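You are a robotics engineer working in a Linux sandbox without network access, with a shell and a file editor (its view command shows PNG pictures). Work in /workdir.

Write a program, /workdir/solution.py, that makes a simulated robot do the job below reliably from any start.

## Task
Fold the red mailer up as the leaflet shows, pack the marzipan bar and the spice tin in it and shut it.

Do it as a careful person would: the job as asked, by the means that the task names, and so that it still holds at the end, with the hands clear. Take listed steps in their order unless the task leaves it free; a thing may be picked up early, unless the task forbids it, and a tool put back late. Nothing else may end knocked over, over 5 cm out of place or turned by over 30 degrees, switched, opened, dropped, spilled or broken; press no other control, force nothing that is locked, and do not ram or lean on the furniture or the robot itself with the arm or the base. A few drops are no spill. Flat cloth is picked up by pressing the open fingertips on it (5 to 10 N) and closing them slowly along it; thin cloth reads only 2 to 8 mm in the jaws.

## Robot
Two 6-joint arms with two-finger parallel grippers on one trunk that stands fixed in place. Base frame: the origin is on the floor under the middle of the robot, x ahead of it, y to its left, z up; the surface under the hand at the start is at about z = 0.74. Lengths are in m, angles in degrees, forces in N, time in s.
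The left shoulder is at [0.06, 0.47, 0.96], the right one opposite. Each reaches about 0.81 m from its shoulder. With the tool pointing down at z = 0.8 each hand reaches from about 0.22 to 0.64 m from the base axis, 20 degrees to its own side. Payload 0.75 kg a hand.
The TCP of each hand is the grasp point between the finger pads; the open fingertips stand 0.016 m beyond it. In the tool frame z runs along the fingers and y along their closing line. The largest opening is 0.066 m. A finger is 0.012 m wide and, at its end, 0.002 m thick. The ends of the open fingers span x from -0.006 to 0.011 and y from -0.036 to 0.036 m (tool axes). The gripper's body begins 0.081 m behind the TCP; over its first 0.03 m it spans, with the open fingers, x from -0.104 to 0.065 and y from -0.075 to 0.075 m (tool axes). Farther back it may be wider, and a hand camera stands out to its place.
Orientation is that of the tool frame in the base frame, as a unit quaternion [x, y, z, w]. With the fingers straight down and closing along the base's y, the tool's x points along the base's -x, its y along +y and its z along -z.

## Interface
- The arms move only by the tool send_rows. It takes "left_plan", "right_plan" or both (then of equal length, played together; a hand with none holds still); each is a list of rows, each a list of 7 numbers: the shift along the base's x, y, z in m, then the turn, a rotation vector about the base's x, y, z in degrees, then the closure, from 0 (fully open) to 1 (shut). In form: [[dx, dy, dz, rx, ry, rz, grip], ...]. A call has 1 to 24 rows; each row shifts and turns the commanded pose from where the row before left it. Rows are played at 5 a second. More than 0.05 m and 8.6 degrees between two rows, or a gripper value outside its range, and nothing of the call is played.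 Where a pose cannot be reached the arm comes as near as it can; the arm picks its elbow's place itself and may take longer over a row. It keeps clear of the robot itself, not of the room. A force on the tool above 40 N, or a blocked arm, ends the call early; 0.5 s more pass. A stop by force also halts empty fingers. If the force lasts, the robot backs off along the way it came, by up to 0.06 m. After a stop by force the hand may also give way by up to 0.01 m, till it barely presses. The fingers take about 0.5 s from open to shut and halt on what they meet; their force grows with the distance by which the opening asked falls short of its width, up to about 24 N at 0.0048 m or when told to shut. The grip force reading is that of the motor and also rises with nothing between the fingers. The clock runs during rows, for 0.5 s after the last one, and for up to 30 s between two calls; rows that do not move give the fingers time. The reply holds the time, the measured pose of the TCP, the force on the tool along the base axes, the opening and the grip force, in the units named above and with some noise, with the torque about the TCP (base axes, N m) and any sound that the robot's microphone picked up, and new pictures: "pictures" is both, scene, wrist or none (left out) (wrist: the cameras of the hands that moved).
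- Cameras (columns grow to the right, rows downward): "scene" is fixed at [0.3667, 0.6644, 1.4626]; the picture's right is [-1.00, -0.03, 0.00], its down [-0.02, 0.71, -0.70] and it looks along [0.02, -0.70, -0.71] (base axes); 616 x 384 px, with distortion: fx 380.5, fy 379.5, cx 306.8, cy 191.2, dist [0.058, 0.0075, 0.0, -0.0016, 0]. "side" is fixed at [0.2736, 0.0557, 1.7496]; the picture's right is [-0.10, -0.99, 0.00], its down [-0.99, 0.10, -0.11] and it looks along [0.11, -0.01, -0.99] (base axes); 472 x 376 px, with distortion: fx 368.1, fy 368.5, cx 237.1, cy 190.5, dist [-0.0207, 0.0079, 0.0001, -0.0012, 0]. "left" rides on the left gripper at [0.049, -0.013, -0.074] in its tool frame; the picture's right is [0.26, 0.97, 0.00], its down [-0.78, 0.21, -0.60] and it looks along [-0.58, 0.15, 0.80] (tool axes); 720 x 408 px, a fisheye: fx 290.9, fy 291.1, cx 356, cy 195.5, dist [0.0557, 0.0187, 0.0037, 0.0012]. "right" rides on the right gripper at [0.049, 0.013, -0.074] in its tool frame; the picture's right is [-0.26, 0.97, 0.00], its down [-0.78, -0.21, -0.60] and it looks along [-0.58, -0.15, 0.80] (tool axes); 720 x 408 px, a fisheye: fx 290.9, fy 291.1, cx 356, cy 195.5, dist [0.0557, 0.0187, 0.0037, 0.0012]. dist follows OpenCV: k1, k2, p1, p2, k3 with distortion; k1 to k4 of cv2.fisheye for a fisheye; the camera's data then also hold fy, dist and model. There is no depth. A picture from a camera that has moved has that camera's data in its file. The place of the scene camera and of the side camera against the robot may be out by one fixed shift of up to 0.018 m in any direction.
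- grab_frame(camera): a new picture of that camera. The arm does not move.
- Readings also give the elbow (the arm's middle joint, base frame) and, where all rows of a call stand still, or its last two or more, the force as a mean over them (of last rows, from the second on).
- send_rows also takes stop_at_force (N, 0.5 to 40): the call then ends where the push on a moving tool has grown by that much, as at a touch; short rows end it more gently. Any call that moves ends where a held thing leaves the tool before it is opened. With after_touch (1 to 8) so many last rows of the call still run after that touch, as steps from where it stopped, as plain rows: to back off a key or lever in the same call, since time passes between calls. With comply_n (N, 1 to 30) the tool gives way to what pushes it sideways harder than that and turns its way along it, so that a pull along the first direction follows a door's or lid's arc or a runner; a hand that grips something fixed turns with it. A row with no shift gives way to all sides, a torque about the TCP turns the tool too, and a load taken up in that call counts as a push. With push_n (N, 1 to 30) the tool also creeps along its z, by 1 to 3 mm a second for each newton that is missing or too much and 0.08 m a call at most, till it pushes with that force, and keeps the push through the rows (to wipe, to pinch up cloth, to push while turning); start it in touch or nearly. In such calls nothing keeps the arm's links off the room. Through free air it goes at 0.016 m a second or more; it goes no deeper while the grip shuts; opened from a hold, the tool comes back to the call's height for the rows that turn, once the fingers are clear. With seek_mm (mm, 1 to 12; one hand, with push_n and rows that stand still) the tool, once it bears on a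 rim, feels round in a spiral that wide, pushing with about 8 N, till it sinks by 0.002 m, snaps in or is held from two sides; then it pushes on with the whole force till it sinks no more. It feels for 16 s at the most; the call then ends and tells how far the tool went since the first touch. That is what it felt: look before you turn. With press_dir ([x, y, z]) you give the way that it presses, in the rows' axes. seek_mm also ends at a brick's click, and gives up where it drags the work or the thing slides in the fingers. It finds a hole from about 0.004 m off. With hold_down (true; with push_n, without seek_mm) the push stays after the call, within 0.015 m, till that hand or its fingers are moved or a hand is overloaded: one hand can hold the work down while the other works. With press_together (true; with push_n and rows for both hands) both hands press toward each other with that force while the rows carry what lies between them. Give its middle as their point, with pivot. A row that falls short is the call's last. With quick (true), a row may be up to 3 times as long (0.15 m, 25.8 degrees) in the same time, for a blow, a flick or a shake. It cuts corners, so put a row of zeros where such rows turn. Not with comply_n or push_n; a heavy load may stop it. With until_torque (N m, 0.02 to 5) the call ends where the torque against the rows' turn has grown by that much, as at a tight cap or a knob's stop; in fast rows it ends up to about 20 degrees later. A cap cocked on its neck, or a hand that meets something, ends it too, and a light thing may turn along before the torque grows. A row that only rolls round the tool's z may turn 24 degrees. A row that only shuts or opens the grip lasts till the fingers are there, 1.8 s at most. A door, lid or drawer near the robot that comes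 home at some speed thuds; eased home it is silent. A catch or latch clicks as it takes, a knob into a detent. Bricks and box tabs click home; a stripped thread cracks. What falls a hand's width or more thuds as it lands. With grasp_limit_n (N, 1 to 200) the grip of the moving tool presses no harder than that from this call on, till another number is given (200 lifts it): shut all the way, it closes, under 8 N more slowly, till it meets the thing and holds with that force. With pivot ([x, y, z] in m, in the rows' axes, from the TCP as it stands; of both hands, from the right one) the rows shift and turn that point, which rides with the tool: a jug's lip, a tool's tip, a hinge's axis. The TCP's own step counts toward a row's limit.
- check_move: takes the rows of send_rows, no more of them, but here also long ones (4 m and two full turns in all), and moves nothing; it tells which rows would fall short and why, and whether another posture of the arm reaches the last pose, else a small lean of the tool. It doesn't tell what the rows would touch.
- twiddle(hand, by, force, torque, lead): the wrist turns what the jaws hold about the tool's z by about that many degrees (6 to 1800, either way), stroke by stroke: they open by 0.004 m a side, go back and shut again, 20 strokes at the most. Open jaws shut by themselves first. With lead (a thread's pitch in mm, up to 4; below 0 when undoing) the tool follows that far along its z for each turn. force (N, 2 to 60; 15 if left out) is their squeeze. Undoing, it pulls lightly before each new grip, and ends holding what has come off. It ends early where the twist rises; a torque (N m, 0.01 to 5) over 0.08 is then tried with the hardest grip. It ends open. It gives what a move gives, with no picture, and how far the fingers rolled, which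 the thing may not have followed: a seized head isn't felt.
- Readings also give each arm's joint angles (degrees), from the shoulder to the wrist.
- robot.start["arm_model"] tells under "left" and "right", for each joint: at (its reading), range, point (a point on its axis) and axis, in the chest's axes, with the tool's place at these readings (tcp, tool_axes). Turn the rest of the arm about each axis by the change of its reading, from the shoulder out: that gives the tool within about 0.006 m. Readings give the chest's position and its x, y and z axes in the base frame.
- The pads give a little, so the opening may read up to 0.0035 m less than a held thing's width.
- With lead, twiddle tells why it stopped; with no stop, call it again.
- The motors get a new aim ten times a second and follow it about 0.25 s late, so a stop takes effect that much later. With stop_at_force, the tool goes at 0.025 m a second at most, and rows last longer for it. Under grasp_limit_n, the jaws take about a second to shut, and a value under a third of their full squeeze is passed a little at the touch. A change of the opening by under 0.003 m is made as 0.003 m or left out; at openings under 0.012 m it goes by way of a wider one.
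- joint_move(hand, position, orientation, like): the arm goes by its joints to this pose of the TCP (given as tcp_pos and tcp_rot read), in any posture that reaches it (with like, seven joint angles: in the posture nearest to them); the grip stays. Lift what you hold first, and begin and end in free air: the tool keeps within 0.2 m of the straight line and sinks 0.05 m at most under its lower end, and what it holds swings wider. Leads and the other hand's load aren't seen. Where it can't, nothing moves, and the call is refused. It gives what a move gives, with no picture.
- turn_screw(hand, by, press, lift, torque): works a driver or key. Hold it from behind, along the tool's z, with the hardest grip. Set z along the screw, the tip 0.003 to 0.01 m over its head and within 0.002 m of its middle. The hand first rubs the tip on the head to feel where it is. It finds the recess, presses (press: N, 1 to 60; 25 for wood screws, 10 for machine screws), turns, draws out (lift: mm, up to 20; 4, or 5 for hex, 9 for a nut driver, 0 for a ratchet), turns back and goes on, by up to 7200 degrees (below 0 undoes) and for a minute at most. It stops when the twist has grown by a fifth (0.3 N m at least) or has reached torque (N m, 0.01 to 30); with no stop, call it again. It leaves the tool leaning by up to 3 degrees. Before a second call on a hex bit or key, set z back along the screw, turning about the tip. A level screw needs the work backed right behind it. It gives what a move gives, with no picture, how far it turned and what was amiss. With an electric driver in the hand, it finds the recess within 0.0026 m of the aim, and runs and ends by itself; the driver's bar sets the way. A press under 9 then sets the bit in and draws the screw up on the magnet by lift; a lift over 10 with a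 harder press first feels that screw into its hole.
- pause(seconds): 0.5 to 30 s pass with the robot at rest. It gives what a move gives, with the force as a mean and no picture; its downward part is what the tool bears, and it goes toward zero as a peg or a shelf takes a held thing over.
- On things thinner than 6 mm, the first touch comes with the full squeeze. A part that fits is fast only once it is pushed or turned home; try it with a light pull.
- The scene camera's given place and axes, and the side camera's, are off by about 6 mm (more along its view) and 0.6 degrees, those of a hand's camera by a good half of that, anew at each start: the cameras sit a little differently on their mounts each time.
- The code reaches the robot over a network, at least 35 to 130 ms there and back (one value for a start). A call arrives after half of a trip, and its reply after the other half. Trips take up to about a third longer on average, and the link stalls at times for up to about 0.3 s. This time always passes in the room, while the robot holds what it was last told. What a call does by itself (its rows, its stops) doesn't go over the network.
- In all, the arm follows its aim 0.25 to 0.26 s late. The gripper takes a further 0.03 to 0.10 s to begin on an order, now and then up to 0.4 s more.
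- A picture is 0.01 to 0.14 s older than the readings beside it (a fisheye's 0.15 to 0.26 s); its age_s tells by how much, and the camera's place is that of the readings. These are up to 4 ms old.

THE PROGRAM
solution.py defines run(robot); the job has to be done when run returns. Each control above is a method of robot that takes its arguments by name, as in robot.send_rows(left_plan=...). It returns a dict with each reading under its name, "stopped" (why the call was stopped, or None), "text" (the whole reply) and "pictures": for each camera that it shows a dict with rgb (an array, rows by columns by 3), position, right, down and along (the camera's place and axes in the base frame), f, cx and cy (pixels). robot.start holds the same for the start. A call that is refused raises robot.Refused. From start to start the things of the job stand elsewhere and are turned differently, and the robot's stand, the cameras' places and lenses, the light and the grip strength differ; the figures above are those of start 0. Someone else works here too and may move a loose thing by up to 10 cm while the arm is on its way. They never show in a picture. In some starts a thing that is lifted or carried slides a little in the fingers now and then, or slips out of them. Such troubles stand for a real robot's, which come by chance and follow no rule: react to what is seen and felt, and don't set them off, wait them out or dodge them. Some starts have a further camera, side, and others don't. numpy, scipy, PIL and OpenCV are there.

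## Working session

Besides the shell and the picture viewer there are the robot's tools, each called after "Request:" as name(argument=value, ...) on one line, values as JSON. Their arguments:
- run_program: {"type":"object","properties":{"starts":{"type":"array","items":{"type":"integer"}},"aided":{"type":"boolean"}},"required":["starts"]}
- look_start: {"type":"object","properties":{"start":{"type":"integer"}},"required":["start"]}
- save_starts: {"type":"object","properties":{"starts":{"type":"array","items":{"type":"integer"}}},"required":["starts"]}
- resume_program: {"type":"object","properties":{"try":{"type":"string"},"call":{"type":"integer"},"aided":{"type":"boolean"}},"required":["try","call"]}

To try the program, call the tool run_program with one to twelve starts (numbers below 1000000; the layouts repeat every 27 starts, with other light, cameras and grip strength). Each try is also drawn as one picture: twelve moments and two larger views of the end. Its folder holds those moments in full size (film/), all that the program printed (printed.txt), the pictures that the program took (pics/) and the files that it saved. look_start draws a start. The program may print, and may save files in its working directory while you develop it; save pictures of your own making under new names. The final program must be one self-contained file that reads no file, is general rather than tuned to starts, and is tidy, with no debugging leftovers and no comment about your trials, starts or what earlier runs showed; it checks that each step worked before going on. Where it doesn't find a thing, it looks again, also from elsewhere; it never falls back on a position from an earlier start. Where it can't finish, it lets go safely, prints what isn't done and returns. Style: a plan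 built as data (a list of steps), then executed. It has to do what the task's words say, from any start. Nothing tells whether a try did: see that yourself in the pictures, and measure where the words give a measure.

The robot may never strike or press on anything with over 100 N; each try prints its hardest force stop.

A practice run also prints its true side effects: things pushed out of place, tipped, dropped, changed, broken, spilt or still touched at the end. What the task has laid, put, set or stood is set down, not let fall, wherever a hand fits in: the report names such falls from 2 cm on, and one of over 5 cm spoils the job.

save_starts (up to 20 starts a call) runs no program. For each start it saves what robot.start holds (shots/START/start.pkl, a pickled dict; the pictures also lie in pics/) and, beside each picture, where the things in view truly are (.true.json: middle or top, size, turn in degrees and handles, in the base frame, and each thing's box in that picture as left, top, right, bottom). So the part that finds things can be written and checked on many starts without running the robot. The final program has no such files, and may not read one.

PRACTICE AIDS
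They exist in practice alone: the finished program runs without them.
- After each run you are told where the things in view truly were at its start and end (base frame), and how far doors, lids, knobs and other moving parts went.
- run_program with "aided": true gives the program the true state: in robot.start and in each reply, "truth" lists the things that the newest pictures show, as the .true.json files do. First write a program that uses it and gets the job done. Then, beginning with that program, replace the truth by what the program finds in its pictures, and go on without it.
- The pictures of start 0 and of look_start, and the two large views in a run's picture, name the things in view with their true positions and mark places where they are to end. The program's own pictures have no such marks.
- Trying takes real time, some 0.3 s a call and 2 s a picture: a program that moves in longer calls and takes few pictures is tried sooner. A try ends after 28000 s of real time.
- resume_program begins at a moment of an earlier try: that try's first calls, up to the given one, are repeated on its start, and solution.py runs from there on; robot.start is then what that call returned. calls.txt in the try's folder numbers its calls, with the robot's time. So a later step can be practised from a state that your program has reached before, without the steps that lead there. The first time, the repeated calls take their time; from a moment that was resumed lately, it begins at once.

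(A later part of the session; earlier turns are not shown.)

```bash
cd /workdir; cat src/d_find.py; grep -n "def lift_edge" -A45 runs/021_start5/solution.py | head -90
```

```text
# ---------------------------------------------------------------- finding

def standing(x, y, yaw, height=0.0):
    return shift([x, y, TABLE + height]) @ spin(Z * yaw)


def climb(score, start, steps):
    """The best place (x, y, yaw) near the start, and its score."""
    place, best = np.array(start, float), score(start)
    ways = np.stack(np.meshgrid(*[(-1, 0, 1)] * 3), -1).reshape(-1, 3)
    ways = ways[np.isin(abs(ways).sum(1), (1, 2))] * [1, 1, 0.5]
    for step in steps:
        for _ in range(6):
            scores = [score(place + step * way) for way in ways]
            if max(scores) <= best:
                break
            place, best = place + step * ways[np.argmax(scores)], max(scores)
    return place, best


class Canvas:
    """Draws shapes as a camera would see them, to weigh them against what it does see."""

    def __init__(self, estimate, view, pro, contra):
        self.estimate, self.view, self.eye = estimate, view, estimate.camera(view)
        self.evidence = view.evidence(pro, contra)

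    def pixels(self, points):
        return self.estimate.pixels(self.view, self.eye, points)

    def cover(self, shapes, convex=False):
        mask = np.zeros(self.evidence.shape, np.uint8)
        corners = np.int32(((self.pixels(np.vstack(shapes)) + 0.5) / COARSE - 0.5) * 16)
        for polygon in np.split(corners, np.cumsum([len(shape) for shape in shapes[:-1]], dtype=int)):
            cv2.fillPoly(mask, [cv2.convexHull(polygon) if convex else polygon], 1, shift=4)
        return mask > 0

    def weigh(self, shapes, convex=False):
        return self.evidence[self.cover(shapes, convex)].sum()

    def stripes(self, poses, names):
        """How well the picture bears out those cut faces of these panels that it ought to show."""
        points = np.vstack([apply(poses[name], PANELS[name].rim[PANELS[name].cut]) for name in names])
        outward = np.vstack([PANELS[name].outward[PANELS[name].cut] @ poses[name][:3, :3].T for name in names])
        rays, pixels = points - self.eye[:3, 3], self.pixels(points)
        shown = self.view.inside(pixels) & ((unit(rays) * outward).sum(1) < -0.3)
        shown[shown] = first_hit(poses, self.eye[:3, 3], rays[shown]) > 0.98
        return sample(self.view.stripe_evidence, pixels[shown]).sum()


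def card_canvases(estimate, views):
    return [Canvas(estimate, view, view.red, view.ground) for view in views]


def best_place(estimate, canvases, starts, steps, pull=0.0):
    """Where the mailer, folded as it is thought to be, best covers the red; a pull favours its known place."""
    shapes = [apply(pose, PANELS[name].shape) for name, pose in fold_up(estimate.angles).items()]

    def score(place):
        pose, distance = standing(*place), np.linalg.norm((place - estimate.place) * [1, 1, 2])
        return sum(canvas.weigh([apply(pose, shape) for shape in shapes]) for canvas in canvases) - pull * distance**2

    return max((climb(score, start, steps) for start in starts), key=lambda found: found[1])[0]


def best_state(estimate, canvases, crease):
    """The angle of one crease that best covers the red, and lays the cut faces on their pale stripes."""
    moving, known = carried_by(crease), estimate.angles
    others = [apply(pose, PANELS[name].shape) for name, pose in estimate.placed().items() if name not in moving]
    uncovered = [canvas.evidence * ~canvas.cover(others) for canvas in canvases]

    def score(state):
        poses = estimate.placed(state)
        shapes = [apply(poses[name], PANELS[name].shape) for name in moving]
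        total = -min(1.5 * max(abs(angle - known[name]) for name, angle in state.items()), 50)
        return total + sum(evidence[canvas.cover(shapes)].sum() + canvas.stripes(poses, moving)
                           for canvas, evidence in zip(canvases, uncovered))

    states = states_of(crease)
    return max([{name: known[name] for name in states[0]}] + states, key=score)


def fits(estimate, views):
    borne, gainsaid = estimate.agreement(views)
    return borne > 15 * len(views) and gainsaid < 0.15 * borne


def fitted(estimate, views, creases, starts):
    """A new estimate, with the mailer sought from these places on and these creases at any angle."""
    prior, canvases = deepcopy(estimate), card_canvases(estimate, views)
    prior.put(best_place(prior, canvases, starts, (16, 8, 4, 2)), 4, 2)
    result = deepcopy(prior)
    for attempt in range(3):
        changed = attempt == 0
        for crease in creases:
            state = best_state(result, canvases, crease)
            if attempt == 0 or any(abs(angle - result.angles[name]) > 5 for name, angle in state.items()):
                changed = True
                for name, angle in state.items():
                    prior.expect(name, angle, 5)
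                    result.expect(name, angle, 5)
        if not changed:
            break
        prior.put(best_place(result, canvases, [result.place], (3,)), 4, 2)
        result = deepcopy(prior)
        result.update(views)
        canvases = card_canvases(result, views)
    return result


def places_around(place):
    return [place + way for way in ([0, 0, 0], [0, 0, 35], [0, 0, -35], [70, 0, 0], [-70, 0, 0], [0, 70, 0], [0, -70, 0])]


def refined(estimate, views, slid):
    """A new estimate, for a mailer that may have slid by about this far."""
    result = deepcopy(estimate)
    place = best_place(result, card_canvases(result, views), [result.place], (slid, slid / 2), 25 / slid**2)
    result.put((place + result.place) / 2 if slid < 3 else place, slid, slid / 2.5)
    result.update(views, (10, 7, 5, 4))
    return result


def calibrated(estimate, views):
    """A new estimate, with the arms' geometry fitted to these pictures of the flat blank."""
    result = deepcopy(estimate)
    canvases = card_canvases(result, views)
    place = best_place(result, canvases, places_around(result.place), (24, 12, 6))
    result.put(place, 15, 5)
    eyes = [result.box @ inverse(standing(*best_place(result, [canvas], [place], (8, 4, 2)))) @ canvas.eye
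            for canvas in canvases]
    result.update(views, (25, 20, 16, 12, 8, 5, 4, 3, 3), eyes)
    return result


class Item:
    """A thing to be packed: a flat block of one colour."""

    def __init__(self, name, hand, size, colour, squeeze):
        self.name, self.hand, self.size, self.colour, self.squeeze = name, hand, np.array(size), colour, squeeze
        self.place = None
        length, width, height = self.size / 2
        self.corners = np.array([(a * x, b * y, z) for x, y in ((length, width - 5), (length - 5, width), (0, width))
                                 for a in (-1, 1) for b in (-1, 1) for z in (0, 2 * height)])


TIN = Item('spice tin', 'right', (86, 53, 18), 'green', 12)
BAR = Item('marzipan bar', 'left', (110, 45, 18), 'cream', 5)


def find_item(estimate, views, item, height=0.0):
    """The x, y and yaw of an item that lies flat at this height, or None."""
    canvases = [Canvas(estimate, view, getattr(view, item.colour), view.table | view.red) for view in views]
    cells = np.stack(np.meshgrid(np.arange(215, EASEL - 10, 5), np.arange(-540, 541, 5)), -1)
    tops = np.concatenate([cells, np.full((*cells.shape[:2], 1), TABLE + height + item.size[2])], -1)
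    seen = sum(sample(canvas.evidence.clip(0), canvas.pixels(tops) / COARSE) for canvas in canvases)
    likely = cv2.GaussianBlur(seen, (0, 0), 4)
    start = cells[np.unravel_index(likely.argmax(), likely.shape)]

    def score(place):
        return sum(canvas.weigh([apply(standing(*place, height), item.corners)], True) for canvas in canvases)

    place = max((climb(score, [*start, yaw], (12, 6, 3)) for yaw in range(0, 180, 30)), key=lambda found: found[1])[0]
    place = climb(score, place, (3, 1.5, 0.7))[0]
    covered = np.concatenate([canvas.evidence[canvas.cover([apply(standing(*place, height), item.corners)], True)]
                              for canvas in canvases])
    own, foreign = covered.clip(0).sum(), -covered.clip(None, 0).sum()
    return place if own > max(40, 0.4 * len(covered)) and foreign < 0.25 * own else None


def find_held(estimate, view, item, grasp):
    """The grasp as it now is, if the item has slid or turned between the fingers."""
    canvas = Canvas(estimate, view, getattr(view, item.colour), view.table | view.red)
    tool = estimate.tool(view.hand, view.q)

    def slid(way):
        return spin(Y * way[2], apply(grasp, TIP)) @ shift([way[0], 0, way[1]])

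    def score(way):
        cost = 8 * np.linalg.norm(way * np.array([1, 3, 3]))
        return canvas.weigh([apply(tool @ inverse(grasp) @ slid(way), item.corners)], True) - cost

    return inverse(slid(climb(score, np.zeros(3), (6, 3, 1.5))[0])) @ grasp
749:def lift_edge(rig, hand, hinge, width, spot, keys, dip=76, push=6.5, most=48, force=HOLD, roll=-90):
750-    """hinge: frame whose y points from the crease to the edge"""
751-    B = rig.estimate.box
752-    at = lambda y, z, f=(0,0,0), d=dip: aim_in(B, hand, hinge@stance([0,y,z], -90, d, roll, 33), 66, hinge[:3,:3]@f)
753-    def tip():
754-        pose = inverse(B)@rig.tool(hand)
755-        return apply(inverse(hinge)@(pose if hand == 'left' else MIRROR@pose@MIRROR), TIP-Y*33*np.sign(roll))
756-    rig.swing({other(hand): above(spot), hand: at(width+8, 50)})
757-    hold(rig, other(hand), spot, force)
758-    rig.follow({hand: [at(width+3.5, 6)]}, pace=10); rig.settle([hand])
759-    rig.follow({hand: [at(width+3, 0.5), at(width+3, 0.5, (0,0,-3))]}, pace=3)
760-    z0 = tip()[2]; log('down', tip())
761-    rig.follow({hand: [at(width, z0, (0,-push,-1.5))]*2}, pace=1)
762-    r = tip()[1]; log('push', tip(), tr(rig.reply, keys))
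763-    arc = lambda a, r, f, d=dip: at(r*cos(a), z0+r*sin(a), (0,-f*cos(a),-f*sin(a)), d)
764-    rig.follow({hand: [arc(a, r, push) for a in np.linspace(0,most,8)]}, pace=6)
765-    t = tip()-z0*Z; a = np.arctan2(t[2],t[1])/RAD; log('arc', tip(), 'r %.1f a %.1f' % (np.hypot(t[1],t[2])-r, a), tr(rig.reply, keys))
766-    rig.follow({hand: [arc(a*.7,r,3), arc(a*.6,r+10,0)]}, pace=6)
767-    return z0+1
768-def behind(b, r, y, phi, gam):
769-    u=np.array([cos(b),0,sin(b)]); n=np.array([sin(b),0,-cos(b)]); s=cos(gam)*(cos(phi)*Y+sin(phi)*n)+sin(gam)*u
770-    return tool_at(np.array([56.5,y,1.4])+r*u+1.4*n,-s,-u,LOWER)
771-def back1(rig):
772-    E = rig.estimate; B = E.box; L = lambda *a: aim_in(B, 'left', *a); R = lambda *a: aim_in(B, 'right', *a)
773-    spot = R(resting(175,45, -60, 55, -65))
774-    z0 = lift_edge(rig, 'left', shift([186,87,0]), 52.2, spot, ['Lw'], force=12)
775-    rig.follow({'left': [L(stance([186,149,z0+11], -90, 35, below=33), 66), L(stance([186,143,z0+3], -90, 35, below=33), 66)]}); rig.settle(['left'])
776-    spot = R(resting(-32,44, -71, 46, -105))
777-    let_go(rig, ['right'], 25); rig.follow({'right': [moved(spot, 25*Z)]}, pace=15); hold(rig, 'right', spot)
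778-    K = [(3,125,112,-35,0),(8,110,84,-32,0),(20,88,80,-25,5),(45,80,80,-10,12),(70,78,80,3,18),(90,72,80,14,20),(107,68,80,30,22)]
779-    P = [folded(L(behind(*k), 66), back=k[0], left_wing=max(12,-k[3])) for k in K]
780-    rig.drive({'left': [folded(L(stance([186,128,z0+2.5], -90, 35, below=33), 66), left_wing=15)]}, 4, pace=3); rep(rig,'left','under',KEYS,LOWER)
781-    rig.drive({'left': P}, 10, pace=7); rep(rig,'left','top',KEYS,LOWER)
782-    rig.drive({'left': [P[-2], P[-3]]}, 10, pace=10)
783-    rig.follow({'left': [folded(L(behind(44,80,80,-8,12), 66), back=52), L(behind(44,80,160,-8,12), 66), L(behind(60,120,200,-10,30), 66)]}, pace=10); rep(rig,'left','rest',KEYS,LOWER)
784-    let_go(rig, ['right'])
785-    E.expect('back', 50, 6); E.expect('lid', 1, 3); E.expect('left wing', 12, 5); E.expect('left back ear', 0, 3); E.loosen(2,1)
786-def back2(rig, top=151):
787-    E = rig.estimate; B = E.box; L = lambda *a: aim_in(B, 'left', *a); R = lambda *a: aim_in(B, 'right', *a)
788-    spot = R(resting(-38,-10, -5, 43, 75))
789-    rig.swing({'right': moved(spot, 40*Z), 'left': L(behind(50,100,200,-5,20), 66)})
790-    hold(rig, 'right', spot)
791-    rig.follow({'left': [L(behind(44,74,160,-6,14), 66), L(behind(44,70,80,-6,14), 66)]}, pace=10)
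792-    K = [(54,68,80,-6,14),(70,64,80,3,18),(90,62,80,18,22),(105,61,80,32,22),(124,60,80,46,22),(136,60,80,56,20),(top,60,80,65,15)]
793-    P = [folded(L(behind(*k), 66), back=k[0]) for k in K]
794-    rig.drive({'left': P[:5]}, 16, pace=7); rep(rig,'left','124',KEYS,LOWER)
```

```bash
cd /workdir; for f in tools/dry.py tools/check.py tools/s.py tools/env.py tools/t2.py tools/t4.py tools/mk.sh tools/st.py tools/lg.sh tools/h.py tools/v.sh tools/f.py; do echo "## $f"; cat $f; done
```

```text
## tools/dry.py
# dry run: dry(func, box, angles, start aims) checks every aim that func(rig) passes through
exec(open('/workdir/tools/check.py').read())
def log(*a): pass
need=rep=shot=keep=watch=lambda *a,**k: None
def folded(aim, **folds): aim.folds = {k.replace('_',' '): v for k, v in folds.items()}; return aim
class Dry(Rig):
    def __init__(s, box, angles, quiet):
        s.estimate=E=Estimate({}); E.mean[E.BOX:E.BOX+2]=box[:2]; E.mean[E.BOX+5]=box[2]; s.ang=dict(angles); s.at={}; s.ims=[]; s.n=0; s.quiet=quiet; s.load={h:np.zeros(3) for h in HANDS}; s.force=dict(s.load)
        for k,v in angles.items(): E.expect(k,v,1)
        s.width={h:0 for h in HANDS}; s.moments=[]; s.bad={}; s.tags={}
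    def aimed(s,h): return s.at[h]
    def tool(s,h): return s.at[h].pose
    def miss(s,h): return np.zeros(3)
    def settle(s,*a,**k): pass
    def learn(s,*a,**k): pass
    def swing(s,aims):
        s.q={h:backward(h,s.at[h].pose if h in s.at else aims[h].pose if h in aims else sided(h,tool_at([300,400,1000],-Z))) for h in HANDS}; s.opening={h:s.at[h].opening if h in s.at else 0 for h in HANDS}
        qs={h:w for h,w in s.routes(aims).items() if h in s.at}
        for t in range(1,12) if qs else ():
            at=dict(s.at); at.update({h:Aim(forward(h,w[t])[0],aims[h].opening) for h,w in qs.items()})
            for k,v in gaps(s.estimate.box,s.ang,at).items():
                if v<(-5 if k[0]=='hands' else 12) and k[0] in ['hands']+[h[0] for h in qs]: s.bad.setdefault('SWING %s:%s/%s'%(k[0],k[1][:4],short(k[2])),[]).append((s.n+1,v))
        s.follow({h:[a] for h,a in aims.items()},swing=True)
    def grip(s,h,w,**k): a=s.at[h]; s.follow({h:[Aim(a.pose,w or getattr(s,'thick',0))]}); return s.width[h]
    def drive(s,paths,*a,**k): s.follow(paths)
    def follow(s,paths,*a,**kw):
        for i in range(max(map(len,paths.values()))):
            old={} if kw.get('swing') else dict(s.at)
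            for h,p in paths.items(): s.at[h]=p[min(i,len(p)-1)]; s.ang.update(getattr(s.at[h],'folds',{})); s.width[h]=s.at[h].opening
            s.n+=1; s.moments.append((s.estimate.box,dict(s.ang),dict(s.at)))
            f={short(k):round(v) for h in paths for k,v in getattr(s.at[h],'folds',{}).items()}
            tag='%d%s'%(s.n,''.join('/%d'%v for v in f.values()))
            if not s.quiet: report(tag,*s.moments[-1])
            for k,v in gaps(*s.moments[-1]).items():
                if v<(-1 if k[1][:3]=='tip' and k[2]=='table' else -9 if k[1][:3]=='tip' else 0.3 if k[1][:3]=='fin' else 10 if k[2] in('platform','leaflet') else 5): s.bad.setdefault('%s:%s/%s'%(k[0],k[1][:4],short(k[2])),[]).append((s.n,v))
            for h,pose in [(h,blend(old.get(h,a).pose@shift(TIP),a.pose@shift(TIP),t)@shift(-TIP)) for h,a in s.at.items() for t in (.2,.4,.6,.8,1)]:
                q=backward(h,pose); d=np.linalg.norm(pose[:3,3]-WRIST*pose[:3,2]-SHOULDER[h])
                for k,v,bad in (('reach',d,d>588),('bend',q[4],q[4]<15 or q[4]>118),('roll4',q[3],abs(q[3])>165),('roll6',q[5],abs(q[5])>165),('shoulder',q[1],q[1]>75)):
                    if bad: s.bad.setdefault(h[0]+':'+k,[]).append((s.n,v))
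            s.tags[s.n]=tag
def dry(func,box=(335,0,0),angles={},quiet=True,show=(),az=150,el=30,cols=4,**kw):
    r=Dry(box,angles,quiet); func(r,**kw)
    for k,v in r.bad.items():
        rows=sorted({n for n,_ in v}); runs=[[rows[0]]]
        for n in rows[1:]:
            if n==runs[-1][-1]+1: runs[-1].append(n)
            else: runs.append([n])
        print(k,'%.0f..%.0f'%(min(x for _,x in v),max(x for _,x in v)),' '.join(r.tags[u[0]]+('-'+r.tags[u[-1]] if len(u)>1 else '') for u in runs))
    if show: sheet([render(*r.moments[i-1],az=az,el=el,tag=str(i)) for i in show],cols)
    return r
Dry.take=lambda *a:0
class _R: pause=staticmethod(lambda *a,**k:0)
Dry.robot=_R
## tools/check.py
exec(open('/workdir/tools/env.py').read())
from scipy.spatial import cKDTree
def hull(lo, hi, step):
    """lo/hi: (z, x0, x1, y0, y1) -> surface points, faces"""
    P=[]; n=max(2,int(abs(hi[0]-lo[0])/step)+1)
    for i,t in enumerate(np.linspace(0,1,n)):
        z,x0,x1,y0,y1=np.array(lo)*(1-t)+np.array(hi)*t
        xs=np.linspace(x0,x1,max(2,int(abs(x1-x0)/step)+1)); ys=np.linspace(y0,y1,max(2,int(abs(y1-y0)/step)+1))
        P+=[(x,y,z) for a,x in enumerate(xs) for b,y in enumerate(ys) if i in (0,n-1) or a in (0,len(xs)-1) or b in (0,len(ys)-1)]
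    c=lambda s:[(s[1],s[3],s[0]),(s[2],s[3],s[0]),(s[2],s[4],s[0]),(s[1],s[4],s[0])]
    A,B=c(lo),c(hi)
    return np.array(P), np.array([A,B]+[[A[i],A[(i+1)%4],B[(i+1)%4],B[i]] for i in range(4)],float)
_H={}
def hand_parts(hand,w):
    key=(hand,round(w))
    if key not in _H:
        cy=-13 if hand=='left' else 13; w=w/2; D={}
        for s,n in ((1,'+'),(-1,'-')):
            D['tip'+n]=hull((16,-1,9.3,s*w,s*(w+1.5)),(6,-5,11,s*(w+.5),s*(w+5.5)),2)
            D['fing'+n]=hull((6,-5,11,s*(w+.5),s*(w+5.5)),(-55,-30,25,s*(w+4),s*(w+27)),3)
            D['base'+n]=hull((-55,-30,25,s*(w+4),s*(w+27)),(-81,-25,25,s*(w+4),s*(w+30)),4)
        D['rail']=hull((-81,-30,30,-75,75),(-120,-30,30,-75,75),4); D['eye']=hull((-70,30,65,cy-16,cy+16),(-105,30,65,cy-16,cy+16),4)
        D['d405']=hull((-85,-104,-55,-21,21),(-140,-104,-30,-21,21),4); D['wrist']=hull((-120,-35,35,-35,35),(-225,-35,35,-35,35),6)
        _H[key]=D
    return _H[key]
def gaps(box,angles,aims,extra={}):
    poses={n:inverse(box@p) for n,p in fold_up(angles).items()}; out={}; W={}
    for h,a in aims.items():
        W[h]={k:apply(a.pose,v[0]) for k,v in hand_parts(h,a.opening).items()}
        q=backward(h,a.pose); pts=forward(h,q)[2]; d=unit(pts[3]-pts[2]); e1=unit(np.cross(d,Z)); e2=np.cross(d,e1)
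        W[h]['arm']=np.array([pts[3]-d*t+28*(e1*cos(b)+e2*sin(b)) for t in range(0,300,15) for b in range(0,360,45)])
        for k,P in W[h].items():
            out[h[0],k,'table']=P[:,2].min()-TABLE; out[h[0],k,'platform']=np.maximum(P[:,0]-203,P[:,2]-832).min()
            L=apply(inverse(extra.get('leaflet',shift([645,0,740]))),P); out[h[0],k,'leaflet']=np.max([-(L[:,0]*cos(20)-L[:,2]*sin(20)),abs(L[:,1])-170,L[:,2]-240],0).min()
            for n,p in PANELS.items(): out[h[0],k,n]=(apply(poses[n],P)@p.normals.T-p.limits).max(1).min()
    if len(W)==2: out['hands','','']=cKDTree(np.vstack(list(W['left'].values()))).query(np.vstack(list(W['right'].values()))[::3])[0].min()-15
    return out
def short(n): return ''.join(w[0].upper() if w in HANDS else w[:2] for w in n.split()) if ' ' in n else n
def report(tag,box,angles,aims,limit=5,extra={},quiet=False):
    g=gaps(box,angles,aims,extra); s=tag
    for h,a in aims.items():
        d=np.linalg.norm(a.pose[:3,3]-WRIST*a.pose[:3,2]-SHOULDER[h]); q=backward(h,a.pose)
        s+=' | %s %d%s %s'%(h[0],d,'!!' if d>590 or q[4]<12 or q[4]>120 or abs(q[5])>168 or abs(q[3])>168 or q[1]>79 else '',' '.join('%d'%x for x in q[[1,3,4,5]]))
    t=' '.join('%s:%s/%s=%d'%(k[0],k[1],short(k[2]),round(v+15*(k[0]=='hands'))) for k,v in g.items() if v<(limit if not k[1].startswith('fing') else 0.5) and (not k[1].startswith('tip') or v<-1 and k[2]!='table' and 0))
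    if t or '!!' in s or not quiet: print(s,'|',t)
def render(box,angles,aims,az=-140,el=30,scale=1.15,size=(400,330),tag=''):
    F=[]
    for n,p in fold_up(angles).items(): F.append((apply(box@p,np.c_[PANELS[n].corners,np.full(len(PANELS[n].corners),1.4)]),(70,70,220)))
    for h,a in aims.items():
        for k,v in hand_parts(h,a.opening).items(): F+=[(apply(a.pose,f),(90,200,90) if k=='eye' else (200,160,100) if h=='left' else (150,150,150)) for f in v[1]]
    look=-heading(az,-el); r=unit(np.cross(look,Z)); d=np.cross(look,r); c=apply(box,[0,0,70]); im=np.full((size[1],size[0],3),255,np.uint8); zb=np.full(im.shape[:2],1e9)
    yy,xx=np.mgrid[:size[1],:size[0]]; scale*=0.7
    for P,col in F:
        U=np.c_[(P-c)@r*scale+size[0]/2,(P-c)@d*scale+size[1]/2]; m=np.zeros(zb.shape,np.uint8); I=np.round(U).astype(np.int32); cv2.fillPoly(m,[I],1); cv2.polylines(m,[I],True,2)
        k=np.linalg.lstsq(np.c_[U,np.ones(len(U))],(P-c)@look,rcond=None)[0]; z=np.clip(k[0]*xx+k[1]*yy+k[2],((P-c)@look).min(),((P-c)@look).max()); v=(m>0)&(z<zb+0.3)
        n=unit(np.cross(P[1]-P[0],P[2]-P[1])); im[v]=np.array(col)*(0.6+0.4*abs(n@unit([.3,.5,.8]))); im[v&(m==2)]=0; zb[v]=z[v]
    cv2.putText(im,tag,(4,16),0,0.5,(0,0,0),1); return im
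def sided(h,pose): return pose if h=='left' else MIRROR@pose@MIRROR
def posed(point,az,dip,roll,part=TIP): return tool_at(point,heading(az,dip),spin(heading(az,dip)*roll)[:3,:3]@heading(az,dip+90),part)
def margin(box,angles,aims,ignore=(),who=None):
    g=gaps(box,angles,aims); m={}
    for k,v in g.items():
        if who and k[0] not in (who[0],'hands'): continue
        if k[1][:3] in ('tip','fin') and (k[2] in ('table','floor') or k[2] in ignore or (k[1][:3],k[2]) in ignore): continue
        m[k]=v-(6 if k[2] in ('platform','leaflet') else 0)
    for h,a in aims.items():
        if who and h!=who: continue
        q=backward(h,a.pose); m[h,'joints','']=min((592-np.linalg.norm(a.pose[:3,3]-WRIST*a.pose[:3,2]-SHOULDER[h]))/2,q[4]-8,125-q[4],172-abs(q[3]),172-abs(q[5]),(78-q[1])*2)
    return m
def best(f,bounds,who=None,ignore=(),n=250,seed=0,cap=14,start=None,extra=lambda p:0):
    """f(p) -> list of (box, angles, aims)"""
    rng=np.random.default_rng(seed); lo,hi=np.array(bounds,float).T
    def score(p):
        ms=[margin(*s[:3],ignore,s[3] if len(s)>3 else who) for s in f(p)]; v=np.array([x for m in ms for x in m.values()]); k=min(((x,i,k) for i,m in enumerate(ms) for k,x in m.items()))
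        return -3*np.log(np.exp(-np.minimum(v,99)/3).sum()+np.exp(-cap/3))+extra(p),k
    P=[np.array(start,float)] if start is not None else [lo+(hi-lo)*rng.random(len(lo)) for _ in range(n//4)]
    b=max(((score(p),tuple(p)) for p in P),key=lambda t:t[0][0])
    for i in range(n*3//4):
        p=np.clip(np.array(b[1])+(hi-lo)*rng.normal(size=len(lo))*0.15*(1-i/n)*(rng.random(len(lo))<0.6),lo,hi); s=score(p)
        if s[0]>b[0][0]: b=(s,tuple(p))
    print(np.round(b[1]).astype(int).tolist(),'%.1f'%b[0][0],'%.1f'%b[0][1][0],b[0][1][1:]); return b[1]
def worst(scenes,ignore=(),n=7):
    m={}
    for i,s in enumerate(scenes):
        for k,v in margin(*s[:3],ignore,s[3]).items(): m[k]=min(m.get(k,(99,0)),(v,i))
    print('; '.join('%s/%s %.0f@%d'%(k[1],short(k[2]),*v) for k,v in sorted(m.items(),key=lambda t:t[1])[:n]))
## tools/s.py
exec(open('/workdir/tools/dry.py').read()); exec(open('/workdir/dev/steps.py').read()); tr=lambda *a:''; Dry.reply=None
W=dict(front=77,back=77); W['left wing']=12
EARS=dict(W,**{f'{s} {e} ear':92 for s in HANDS for e in ('front','back')})
RIGHT=dict(EARS,**{f'right {e}':90 for e in ('outer','top','inner','front ear','back ear')}); BOTH=dict(RIGHT,front=90,back=88,**{f'left {e}':90 for e in ('outer','top','inner','front ear','back ear')})
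TRAY=dict(BOTH,front=89,back=89,lid=-1,**{'left top':81,'right top':81,'left inner':98,'right inner':98}); WINGS=dict(TRAY,**{'left wing':94,'right wing':94})
exec(sys.argv[1])
## tools/env.py
import sys, glob, pickle, time, json
sys.path.insert(0,'/workdir/tools')
for _f in sorted(glob.glob('/workdir/src/[a-y]_*.py')): exec(compile(open(_f).read(),_f,'exec'))
from load import load
np.set_printoptions(precision=2, suppress=True, linewidth=200)
def draw(E, view, eye=None):
    im=view.picture['rgb'][...,::-1].copy(); eye=E.camera(view) if eye is None else eye
    P,U,N,O,free,band=E.edges(view,eye)
    for u,f,b in zip(U,free,band): cv2.circle(im,(int(round(u[0])),int(round(u[1]))),1,(0,255,255) if f else (0,255,0) if b>2 else (255,255,255),-1)
    return im[::-1,::-1].copy()
def sheet(ims,cols=2,name='out/a.png',width=1600):
    ims=list(ims)
    while len(ims)%cols: ims.append(np.zeros_like(ims[0]))
    g=np.vstack([np.hstack(ims[i:i+cols]) for i in range(0,len(ims),cols)])
    if g.shape[1]>width: g=cv2.resize(g,None,fx=width/g.shape[1],fy=width/g.shape[1],interpolation=cv2.INTER_AREA)
    cv2.imwrite('/workdir/'+name,g)
def saved(f):
    h,pic,q,w,e,truth,qs,ws=pickle.load(open(f,'rb')); E=Estimate(e['mounts']); vars(E).update(e); return View(h,pic,q,w,E.mounts[h]),E,truth

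import os; _cwd=os.getcwd(); os.chdir('/tmp'); exec(open('/workdir/dev/dbg.py').read().split('class Spy')[0]); os.chdir(_cwd)
def true_place(T):
    m=[t for t in things({'truth':T}) if t['name']=='red mailer']
    return np.array([m[0]['centre'][0]*1000,m[0]['centre'][1]*1000,m[0]['yaw']+90]) if m else None
def true_angles(T): return {LONG[k]:v for k,v in ang({'truth':T}).items()}
BRIEF={v:k for k,v in LONG.items()}
## tools/t2.py
exec(open('/workdir/tools/env.py').read())
for r,n in (('015_start5',5),('013_start6',6),('016_start20',20),('016_start24',24),('014_start20',20)):
    V=[]
    for i in range(8): v,E0,T=saved(f'/workdir/runs/{r}/view_012_cal{i}.pkl'); V.append(v)
    s,TT=load(n); E=Estimate({h: inverse(read_pose(s,h))@camera_pose(s['pictures'][h]) for h in HANDS}); E.put([330,0,0],15,5)
    t0=time.time(); E=calibrated(E,V); m=TT['red mailer']
    print(r,[E.agreement([v]) for v in V],'%.1fs'%(time.time()-t0),E.place-[m['centre'][0]*1000,m['centre'][1]*1000,m['yaw']+90],'old',E0.place-E.place)
    print('   tips', *[np.round(apply(inverse(E.box)@E.tool(v.hand,v.q),TIP)-apply(inverse(E0.box)@E0.tool(v.hand,v.q),TIP),1) for v in V[2:6]], 'gap', [round(float(np.median(abs(E.compare(v,E.camera(v),4)[0]))),2) for v in V], E.mean[[21,43]])
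sheet([draw(E,v) for v in V],4)
## tools/t4.py
exec(open('/workdir/tools/env.py').read())
R=[]
for n in range(27):
    s,T=load(n)
    for h in HANDS:
        M=inverse(read_pose(s,h))@camera_pose(s['pictures'][h]); v=View(h,s['pictures'][h],None,66,M); m=find_mount(v,M); M2=shift(m)@M
        im=v.picture['rgb'][...,::-1].copy(); im=(255*(im/255.)**0.6).astype(np.uint8); im=cv2.resize(im,None,fx=2,fy=2)
        for sd in (-1,1): cv2.polylines(im,[np.int32((to_pixels(v.picture,apply(inverse(M2),(FINGER_END+Y*33)*[1,sd,1]))+.25)*2*16)],False,(0,255,255),1,cv2.LINE_AA,4)
        c=np.int32(to_pixels(v.picture,apply(inverse(M2),[4,0,12]))*2); im=im[max(0,c[1]-110):,c[0]-260:][:220,:520].copy(); cv2.putText(im,'%d%s %s'%(n,h[0],np.round(m,1)),(100,20),0,0.6,(255,255,255),2)
        R.append((np.linalg.norm(m),m@M[:3,:3],im))
print(np.std([r[1] for r in R],0), np.sort([r[0] for r in R]).round(0))
R.sort(key=lambda r:-r[0]); sheet([r[2] for r in R[:9]],3)
## tools/mk.sh
cd /workdir; cat src/[a-y]_*.py dev/dbg.py "$@" > solution.py; python3 -m py_compile solution.py
## tools/st.py
# usage: st.py RUN:name ... -> dev/st.py with STATES
import sys,pickle,zlib,base64,glob
out={}
for a in sys.argv[1:]:
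    r,n=a.split(':')
    for d in glob.glob('/workdir/runs/'+r+'*'):
        try: raw=open(f'{d}/state_{n}.pkl','rb').read()
        except OSError: continue
        c=pickle.loads(raw)[2]; H=[h for h in pickle.load(open(d+'/hist.pkl','rb')) if h[0]<=c][-1][2]
        out[(H['time_s'],H['left_tcp_pos'][0])]=base64.b64encode(zlib.compress(raw)).decode(); print(d.split('/')[-1],'call',c,'t',H['time_s'])
open('/workdir/dev/st.py','w').write('STATES = %r\n'%out)
## tools/lg.sh
cd /workdir; date; n=$(ls runs | tail -1 | cut -c1-3); for d in runs/${n}_*; do echo == $d; grep -v '^miss' $d/log.txt | tail -${1:-200} | cut -c1-200; tail -5 $d/printed.txt | cut -c1-200; done
## tools/h.py
import pickle,sys,glob
exec(open('/workdir/tools/env.py').read())
d=sorted(glob.glob('/workdir/runs/'+sys.argv[1]+'*'))[-1]; a,b=int(sys.argv[2]),int(sys.argv[3]); keys=sys.argv[4].split(',') if len(sys.argv)>4 else None
import os; os.chdir('/tmp'); exec(open('/workdir/dev/dbg.py').read())
for n,c,r in pickle.load(open(d+'/hist.pkl','rb')):
    if a<=n<=b: print(n,r['time_s'],*['%s %s F%s w%.0f/%.0f'%(h[0],np.round(np.array(r[h+'_tcp_pos'])*1000-[0,0,740]).astype(int),np.round(r[h+'_ft_force']).astype(int),r[h+'_gripper_width']*1000,r[h+'_gripper_force']) for h in HANDS],tr(r,keys))
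## tools/v.sh
# usage: v.sh cam skip cols  -> out/a.png of last run
cd /workdir; d=$(ls -d runs/* | tail -1)
python3 - "$d" "$@" <<'P'
import cv2,numpy as np,glob,sys
d,cam,skip,cols=sys.argv[1],sys.argv[2],int(sys.argv[3]),int(sys.argv[4])
f=sorted(x for x in glob.glob(d+'/pics/*.png') if any(x.endswith(c+'.png') for c in cam.split(',')))[skip:]
ims=[]
for x in f:
    im=cv2.imread(x)
    if im.shape[1]==720: im=im[::-1,::-1]
    o=np.zeros((408,720,3),np.uint8); o[:im.shape[0],:im.shape[1]]=im[:408,:720]
    cv2.putText(o,x.split('/')[-1][:-4],(5,20),0,0.6,(0,255,255),2); ims.append(o)
while len(ims)%cols: ims.append(np.zeros_like(ims[0]))
g=np.vstack([np.hstack(ims[i:i+cols]) for i in range(0,len(ims),cols)])
if g.shape[1]>1600: g=cv2.resize(g,None,fx=1600/g.shape[1],fy=1600/g.shape[1],interpolation=cv2.INTER_AREA)
cv2.imwrite('out/a.png',g)
P
## tools/f.py
# f.py RUN hand a b yaw keys: contact force from the joints' deflections
import pickle,sys,glob
exec(open('/workdir/tools/env.py').read())
d=sorted(glob.glob('/workdir/runs/'+sys.argv[1]+'*'))[-1]; h=sys.argv[2]; a,b,yaw=int(sys.argv[3]),int(sys.argv[4]),float(sys.argv[5]); keys=sys.argv[6].split(',')
import os; os.chdir('/tmp'); exec(open('/workdir/dev/dbg.py').read()); R=spin(Z*-yaw)[:3,:3]
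for n,c,r in pickle.load(open(d+'/hist.pkl','rb')):
    if a<=n<=b:
        q=backward(h,read_pose(r,h)); cmd=backward(h,c[h][0]); sag,trail=friction_band(h,q); dq=cmd-q; dq[:3]+=sag
        band=np.r_[trail,0.16,0.2,0.09]*STIFFNESS; J=tip_rates(h,q).T/RAD/1000; tau=dq*STIFFNESS
        f=np.linalg.lstsq(J/band[:,None],tau/band,rcond=None)[0]
        print(n,'z%.1f'%(r[h+'_tcp_pos'][2]*1000-740),'cmdF',R@c[h][2],'est',R@f,'res/band',(tau-J@f)/band,'q',q[1:3],tr(r,keys).split(') ')[-1])
```

```bash
cd /workdir; ls runs | tail -12; grep -v "^miss" runs/046_start5/log.txt | cut -c1-170 | sed -n 1,200p | grep -n -E "tipped|^in |rested|held|set |back|knee|rest|WATCH|grasp|down|KEPT" | head -50; cat tools/t5.py | head -20; sed -n 1,30p runs/046_start5/calls.txt | cut -c1-150 | head -5
```

```text
036_start5
037_start5
038_start5
039_start5
040_start5
041_start5
042_start5
043_start5
044_start5
045_start5
046_start5
047_start5
10:WATCH right [68, 45] [421.7 11.2 740.0 0.0 -0.0 6.0] {'front': 88, 'back': 87, 'left front ear': 100, 'left back ear': 97, 'left wing': 14, 'right front ear': 90, 'right 
11:KEPT right call 351 t 627.5
12:tipped l tip [-25.5 236.4 5.0] miss [-0.5 0.4 0.5] F [-5 3 5] L [0 0 0] (427,11,761 y6 t20) B=87.6 Lo=0.2 Lt=0.2 Li=-0.0
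13:in l tip [-26.1 219.6 3.3] miss [-1.1 -0.4 -0.2] F [-5 2 6] L [0 0 0] (427,11,761 y6 t20) B=87.6 Lo=0.2 Lt=0.2 Li=-0.0
14:rested l tip [-24.8 219.1 3.0] miss [0.2 -0.9 -0.5] F [-4 1 3] L [0 0 0] (425,9,746 y5 t3) F=87.8 B=87.8 Lo=2.2 Lt=0.9 Li=0.7 Lfe=100.1 Lbe=96.8
15:held l tip [-24.5 219.2 2.9] miss [0.5 -0.8 -0.6] F [-3 3 3] L [0 0 0] (425,9,741 y5 t0) F=87.8 B=87.9 Lo=5.5 Lt=2.9 Li=2.6 Lfe=94.5 Lbe=96.7
16:WATCH under [9, 12] [424.0 6.4 740.0 0.0 -0.0 4.5] {'front': 88, 'back': 88, 'left front ear': 94, 'left back ear': 97, 'left outer': 5, 'left top': 3, 'left inner': 3, '
17:set 3 l tip [-27.1 221.7 10.4] miss [-2.1 4.5 -3.7] F [-7 5 -8] L [2 -3 0] (423,8,741 y4 t0) F=87.8 B=87.9 Lo=2.9 Lt=8.2 Li=7.9 Lfe=94.5 Lbe=96.7
18:set 12 l tip [-21.2 206.1 46.3] miss [3.8 0.2 2.1] F [-2 4 -6] L [-1 -3 -2] (420,4,741 y2 t0) F=87.6 B=88.1 Lo=11.2 Lt=16.6 Li=14.7 Lfe=74.1 Lbe=96.7
19:set 24 l tip [-18.8 177.2 71.0] miss [-3.8 -1.5 -3.6] F [-2 0 -10] L [-1 2 4] (420,4,741 y1 t0) F=87.6 B=88.2 Lo=19.3 Lt=36.6 Li=12.4 Lfe=74.2 Lbe=96.7
20:set 48 l tip [-8.4 132.8 100.8] miss [1.6 -0.3 1.3] F [0 2 -6] L [-3 2 2] (419,2,741 y-1 t0) F=84.9 B=88.2 Lo=31.5 Lt=61.1 Li=11.8 Lfe=76.1 Lbe=96.7
21:back l tip [-15.6 205.8 42.5] miss [-0.6 0.4 -0.7] F [2 -1 3] L [0 0 0] (420,2,741 y-1 t0) F=87.6 B=88.2 Lo=12.4 Lt=28.6 Li=1.4 Lfe=74.4 Lbe=96.7
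22:held l tip [-15.8 207.3 41.3] miss [-0.8 1.9 -1.8] F [-1 -1 4] L [0 0 0] (420,6,744 y-1 t1) F=87.7 B=88.2 Lo=9.1 Lt=33.0 Li=2.1 Lfe=66.7 Lbe=96.7
23:knee 45 l tip [-14.1 192.5 56.1] miss [0.9 0.4 -0.2] F [-2 0 -8] L [-2 1 2] (420,6,743 y-1 t1) F=87.7 B=88.2 Lo=8.6 Lt=45.8 Li=5.6 Lfe=66.6 Lbe=96.7
24:knee 62 l tip [-8.4 174.0 68.0] miss [1.6 0.2 -0.3] F [-1 1 -8] L [-3 2 3] (420,6,741 y-1 t0) F=87.6 B=88.2 Lo=13.1 Lt=55.4 Li=8.0 Lfe=67.3 Lbe=96.7
25:knee 80 l tip [-5.3 154.6 72.7] miss [-0.3 0.5 -0.8] F [-7 5 4] L [-2 1 2] (420,6,742 y-1 t0) F=87.2 B=88.2 Lo=14.1 Lt=72.0 Li=10.4 Lfe=67.5 Lbe=96.7
26:knee 100 l tip [0.1 136.8 68.9] miss [0.1 0.1 -0.3] F [-8 5 4] L [-2 2 3] (420,6,742 y-1 t0) F=87.2 B=88.2 Lo=14.1 Lt=90.0 Li=10.4 Lfe=67.5 Lbe=96.7
27:knee 120 l tip [-1.3 122.4 58.4] miss [-1.3 -1.5 0.2] F [-8 6 4] L [-2 2 3] (420,6,743 y-1 t1) F=87.6 B=88.2 Lo=12.4 Lt=109.3 Li=10.4 Lfe=67.5 Lbe=96.7
28:knee 120 l tip [-1.0 122.4 57.4] miss [-1.0 -1.5 -0.8] F [-5 4 4] L [-3 4 4] (420,6,743 y-1 t1) F=87.6 B=88.2 Lo=12.0 Lt=110.1 Li=10.4 Lfe=67.5 Lbe=96.7
29:rest l tip [2.2 197.2 69.9] miss [2.2 -1.1 -0.7] F [8 -3 -7] L [0 0 0] (420,6,744 y-1 t2) F=87.8 B=88.2 Lo=4.2 Lt=63.1 Li=1.4 Lfe=67.4 Lbe=96.7
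30:WATCH kneeleft [51, 45] [420.3 3.4 740.0 0.0 -0.0 1.1] {'front': 89, 'back': 88, 'left front ear': 82, 'left back ear': 97, 'left outer': 9, 'left top': 63, 'left wing': 
31:KEPT kneeleft call 390 t 694.3
41:KEPT rollleft call 416 t 732.1
51:WATCH left [35, 47] [421.5 3.6 740.0 0.0 -0.0 -0.3] {'front': 89, 'back': 88, 'left front ear': 90, 'left back ear': 90, 'left outer': 90, 'left top': 81, 'left inner': 9
52:KEPT left call 429 t 753.2
53:grasp 52.5
54:down w52.5 r tip [-0.2 -1.3 9.3] miss [-0.2 -1.3 1.5] F [-8 -13 8] L [0 0 0] (422,3,741 y0 t0) B=89.1 F=89.1 Lbe=89.5 Li=98.1 Lo=89.6 Lt=81.2 Rbe=89.5 Rfe=89.5 Ri=98.1 Ro
56:KEPT tin call 450 t 787.5
57:grasp 45.199999999999996
58:down w44.9 l tip [6.9 1.9 29.7] miss [-1.1 1.9 -1.6] F [-5 7 5] L [0 0 0] (426,3,741 y1 t0) B=89.2 F=89.3 Lbe=89.5 Li=98.1 Lo=89.6 Lt=81.2 Lw=13.4 Rbe=89.5 Ri=98.1 Ro=89.
60:WATCH packed [44, 53] [425.7 3.2 740.0 0.0 -0.0 0.0] {'front': 89, 'back': 88, 'left front ear': 90, 'left back ear': 90, 'left outer': 90, 'left top': 81, 'left inner': 
61:KEPT packed call 475 t 831.2
exec(open('/workdir/tools/env.py').read())
ims=[]; rng=np.random.default_rng(0)
for r,t in (('039_start5','276_under'),('046_start5','360_under'),('041_start5','356_under'),('039_start5','203_earright'),('039_start5','237_earleft')):
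    V=[]
    for h in 'lr': v,E,T=saved(f'/workdir/runs/{r}/view_{t}{h}.pkl'); V.append(v)
    E.loosen(3); tp=true_place(T); print(t,'prior',E.place-tp,[E.agreement([v],12) for v in V])
    for k in range(4):
        E2=deepcopy(E); E2.put(E.place+(k>0)*rng.normal(size=3)*[4,4,1.5],4,2); F=refined(E2,V,5); print('    ',E2.place-tp,'->',F.place-tp,*F.agreement(V))
        if k==0: ims+=[draw(F,v) for v in V]
for t,it,lean in (('446_held',TIN,12),('467_held',BAR,0)):
    v,E,T=saved(f'/workdir/runs/046_start5/view_{t}.pkl'); G=spin(Y*-lean,[0,0,5])@tool_at([0,0,5],-Z,X)
    for d in ((0,0,0),(8,0,0),(-8,0,0),(0,-3,0),(0,0,8)):
        G2=find_held(E,v,it,spin(Y*d[2],[0,0,5])@shift([d[0],0,d[1]])@G); print(t,d,apply(G2,TIP),rotation_vector(G2@inverse(G)))
    im=v.picture['rgb'][...,::-1].copy(); cv2.polylines(im,[cv2.convexHull(np.int32(E.pixels(v,E.camera(v),apply(E.tool(v.hand,v.q)@inverse(find_held(E,v,it,G)),it.corners))))],True,(0,255,255)); ims.append(im[::-1,::-1])
sheet(ims,4)
1 2.4 s send_rows
2 2.5 s grab_frame
3 2.6 s grab_frame
4 5.9 s send_rows
5 6.0 s grab_frame
```

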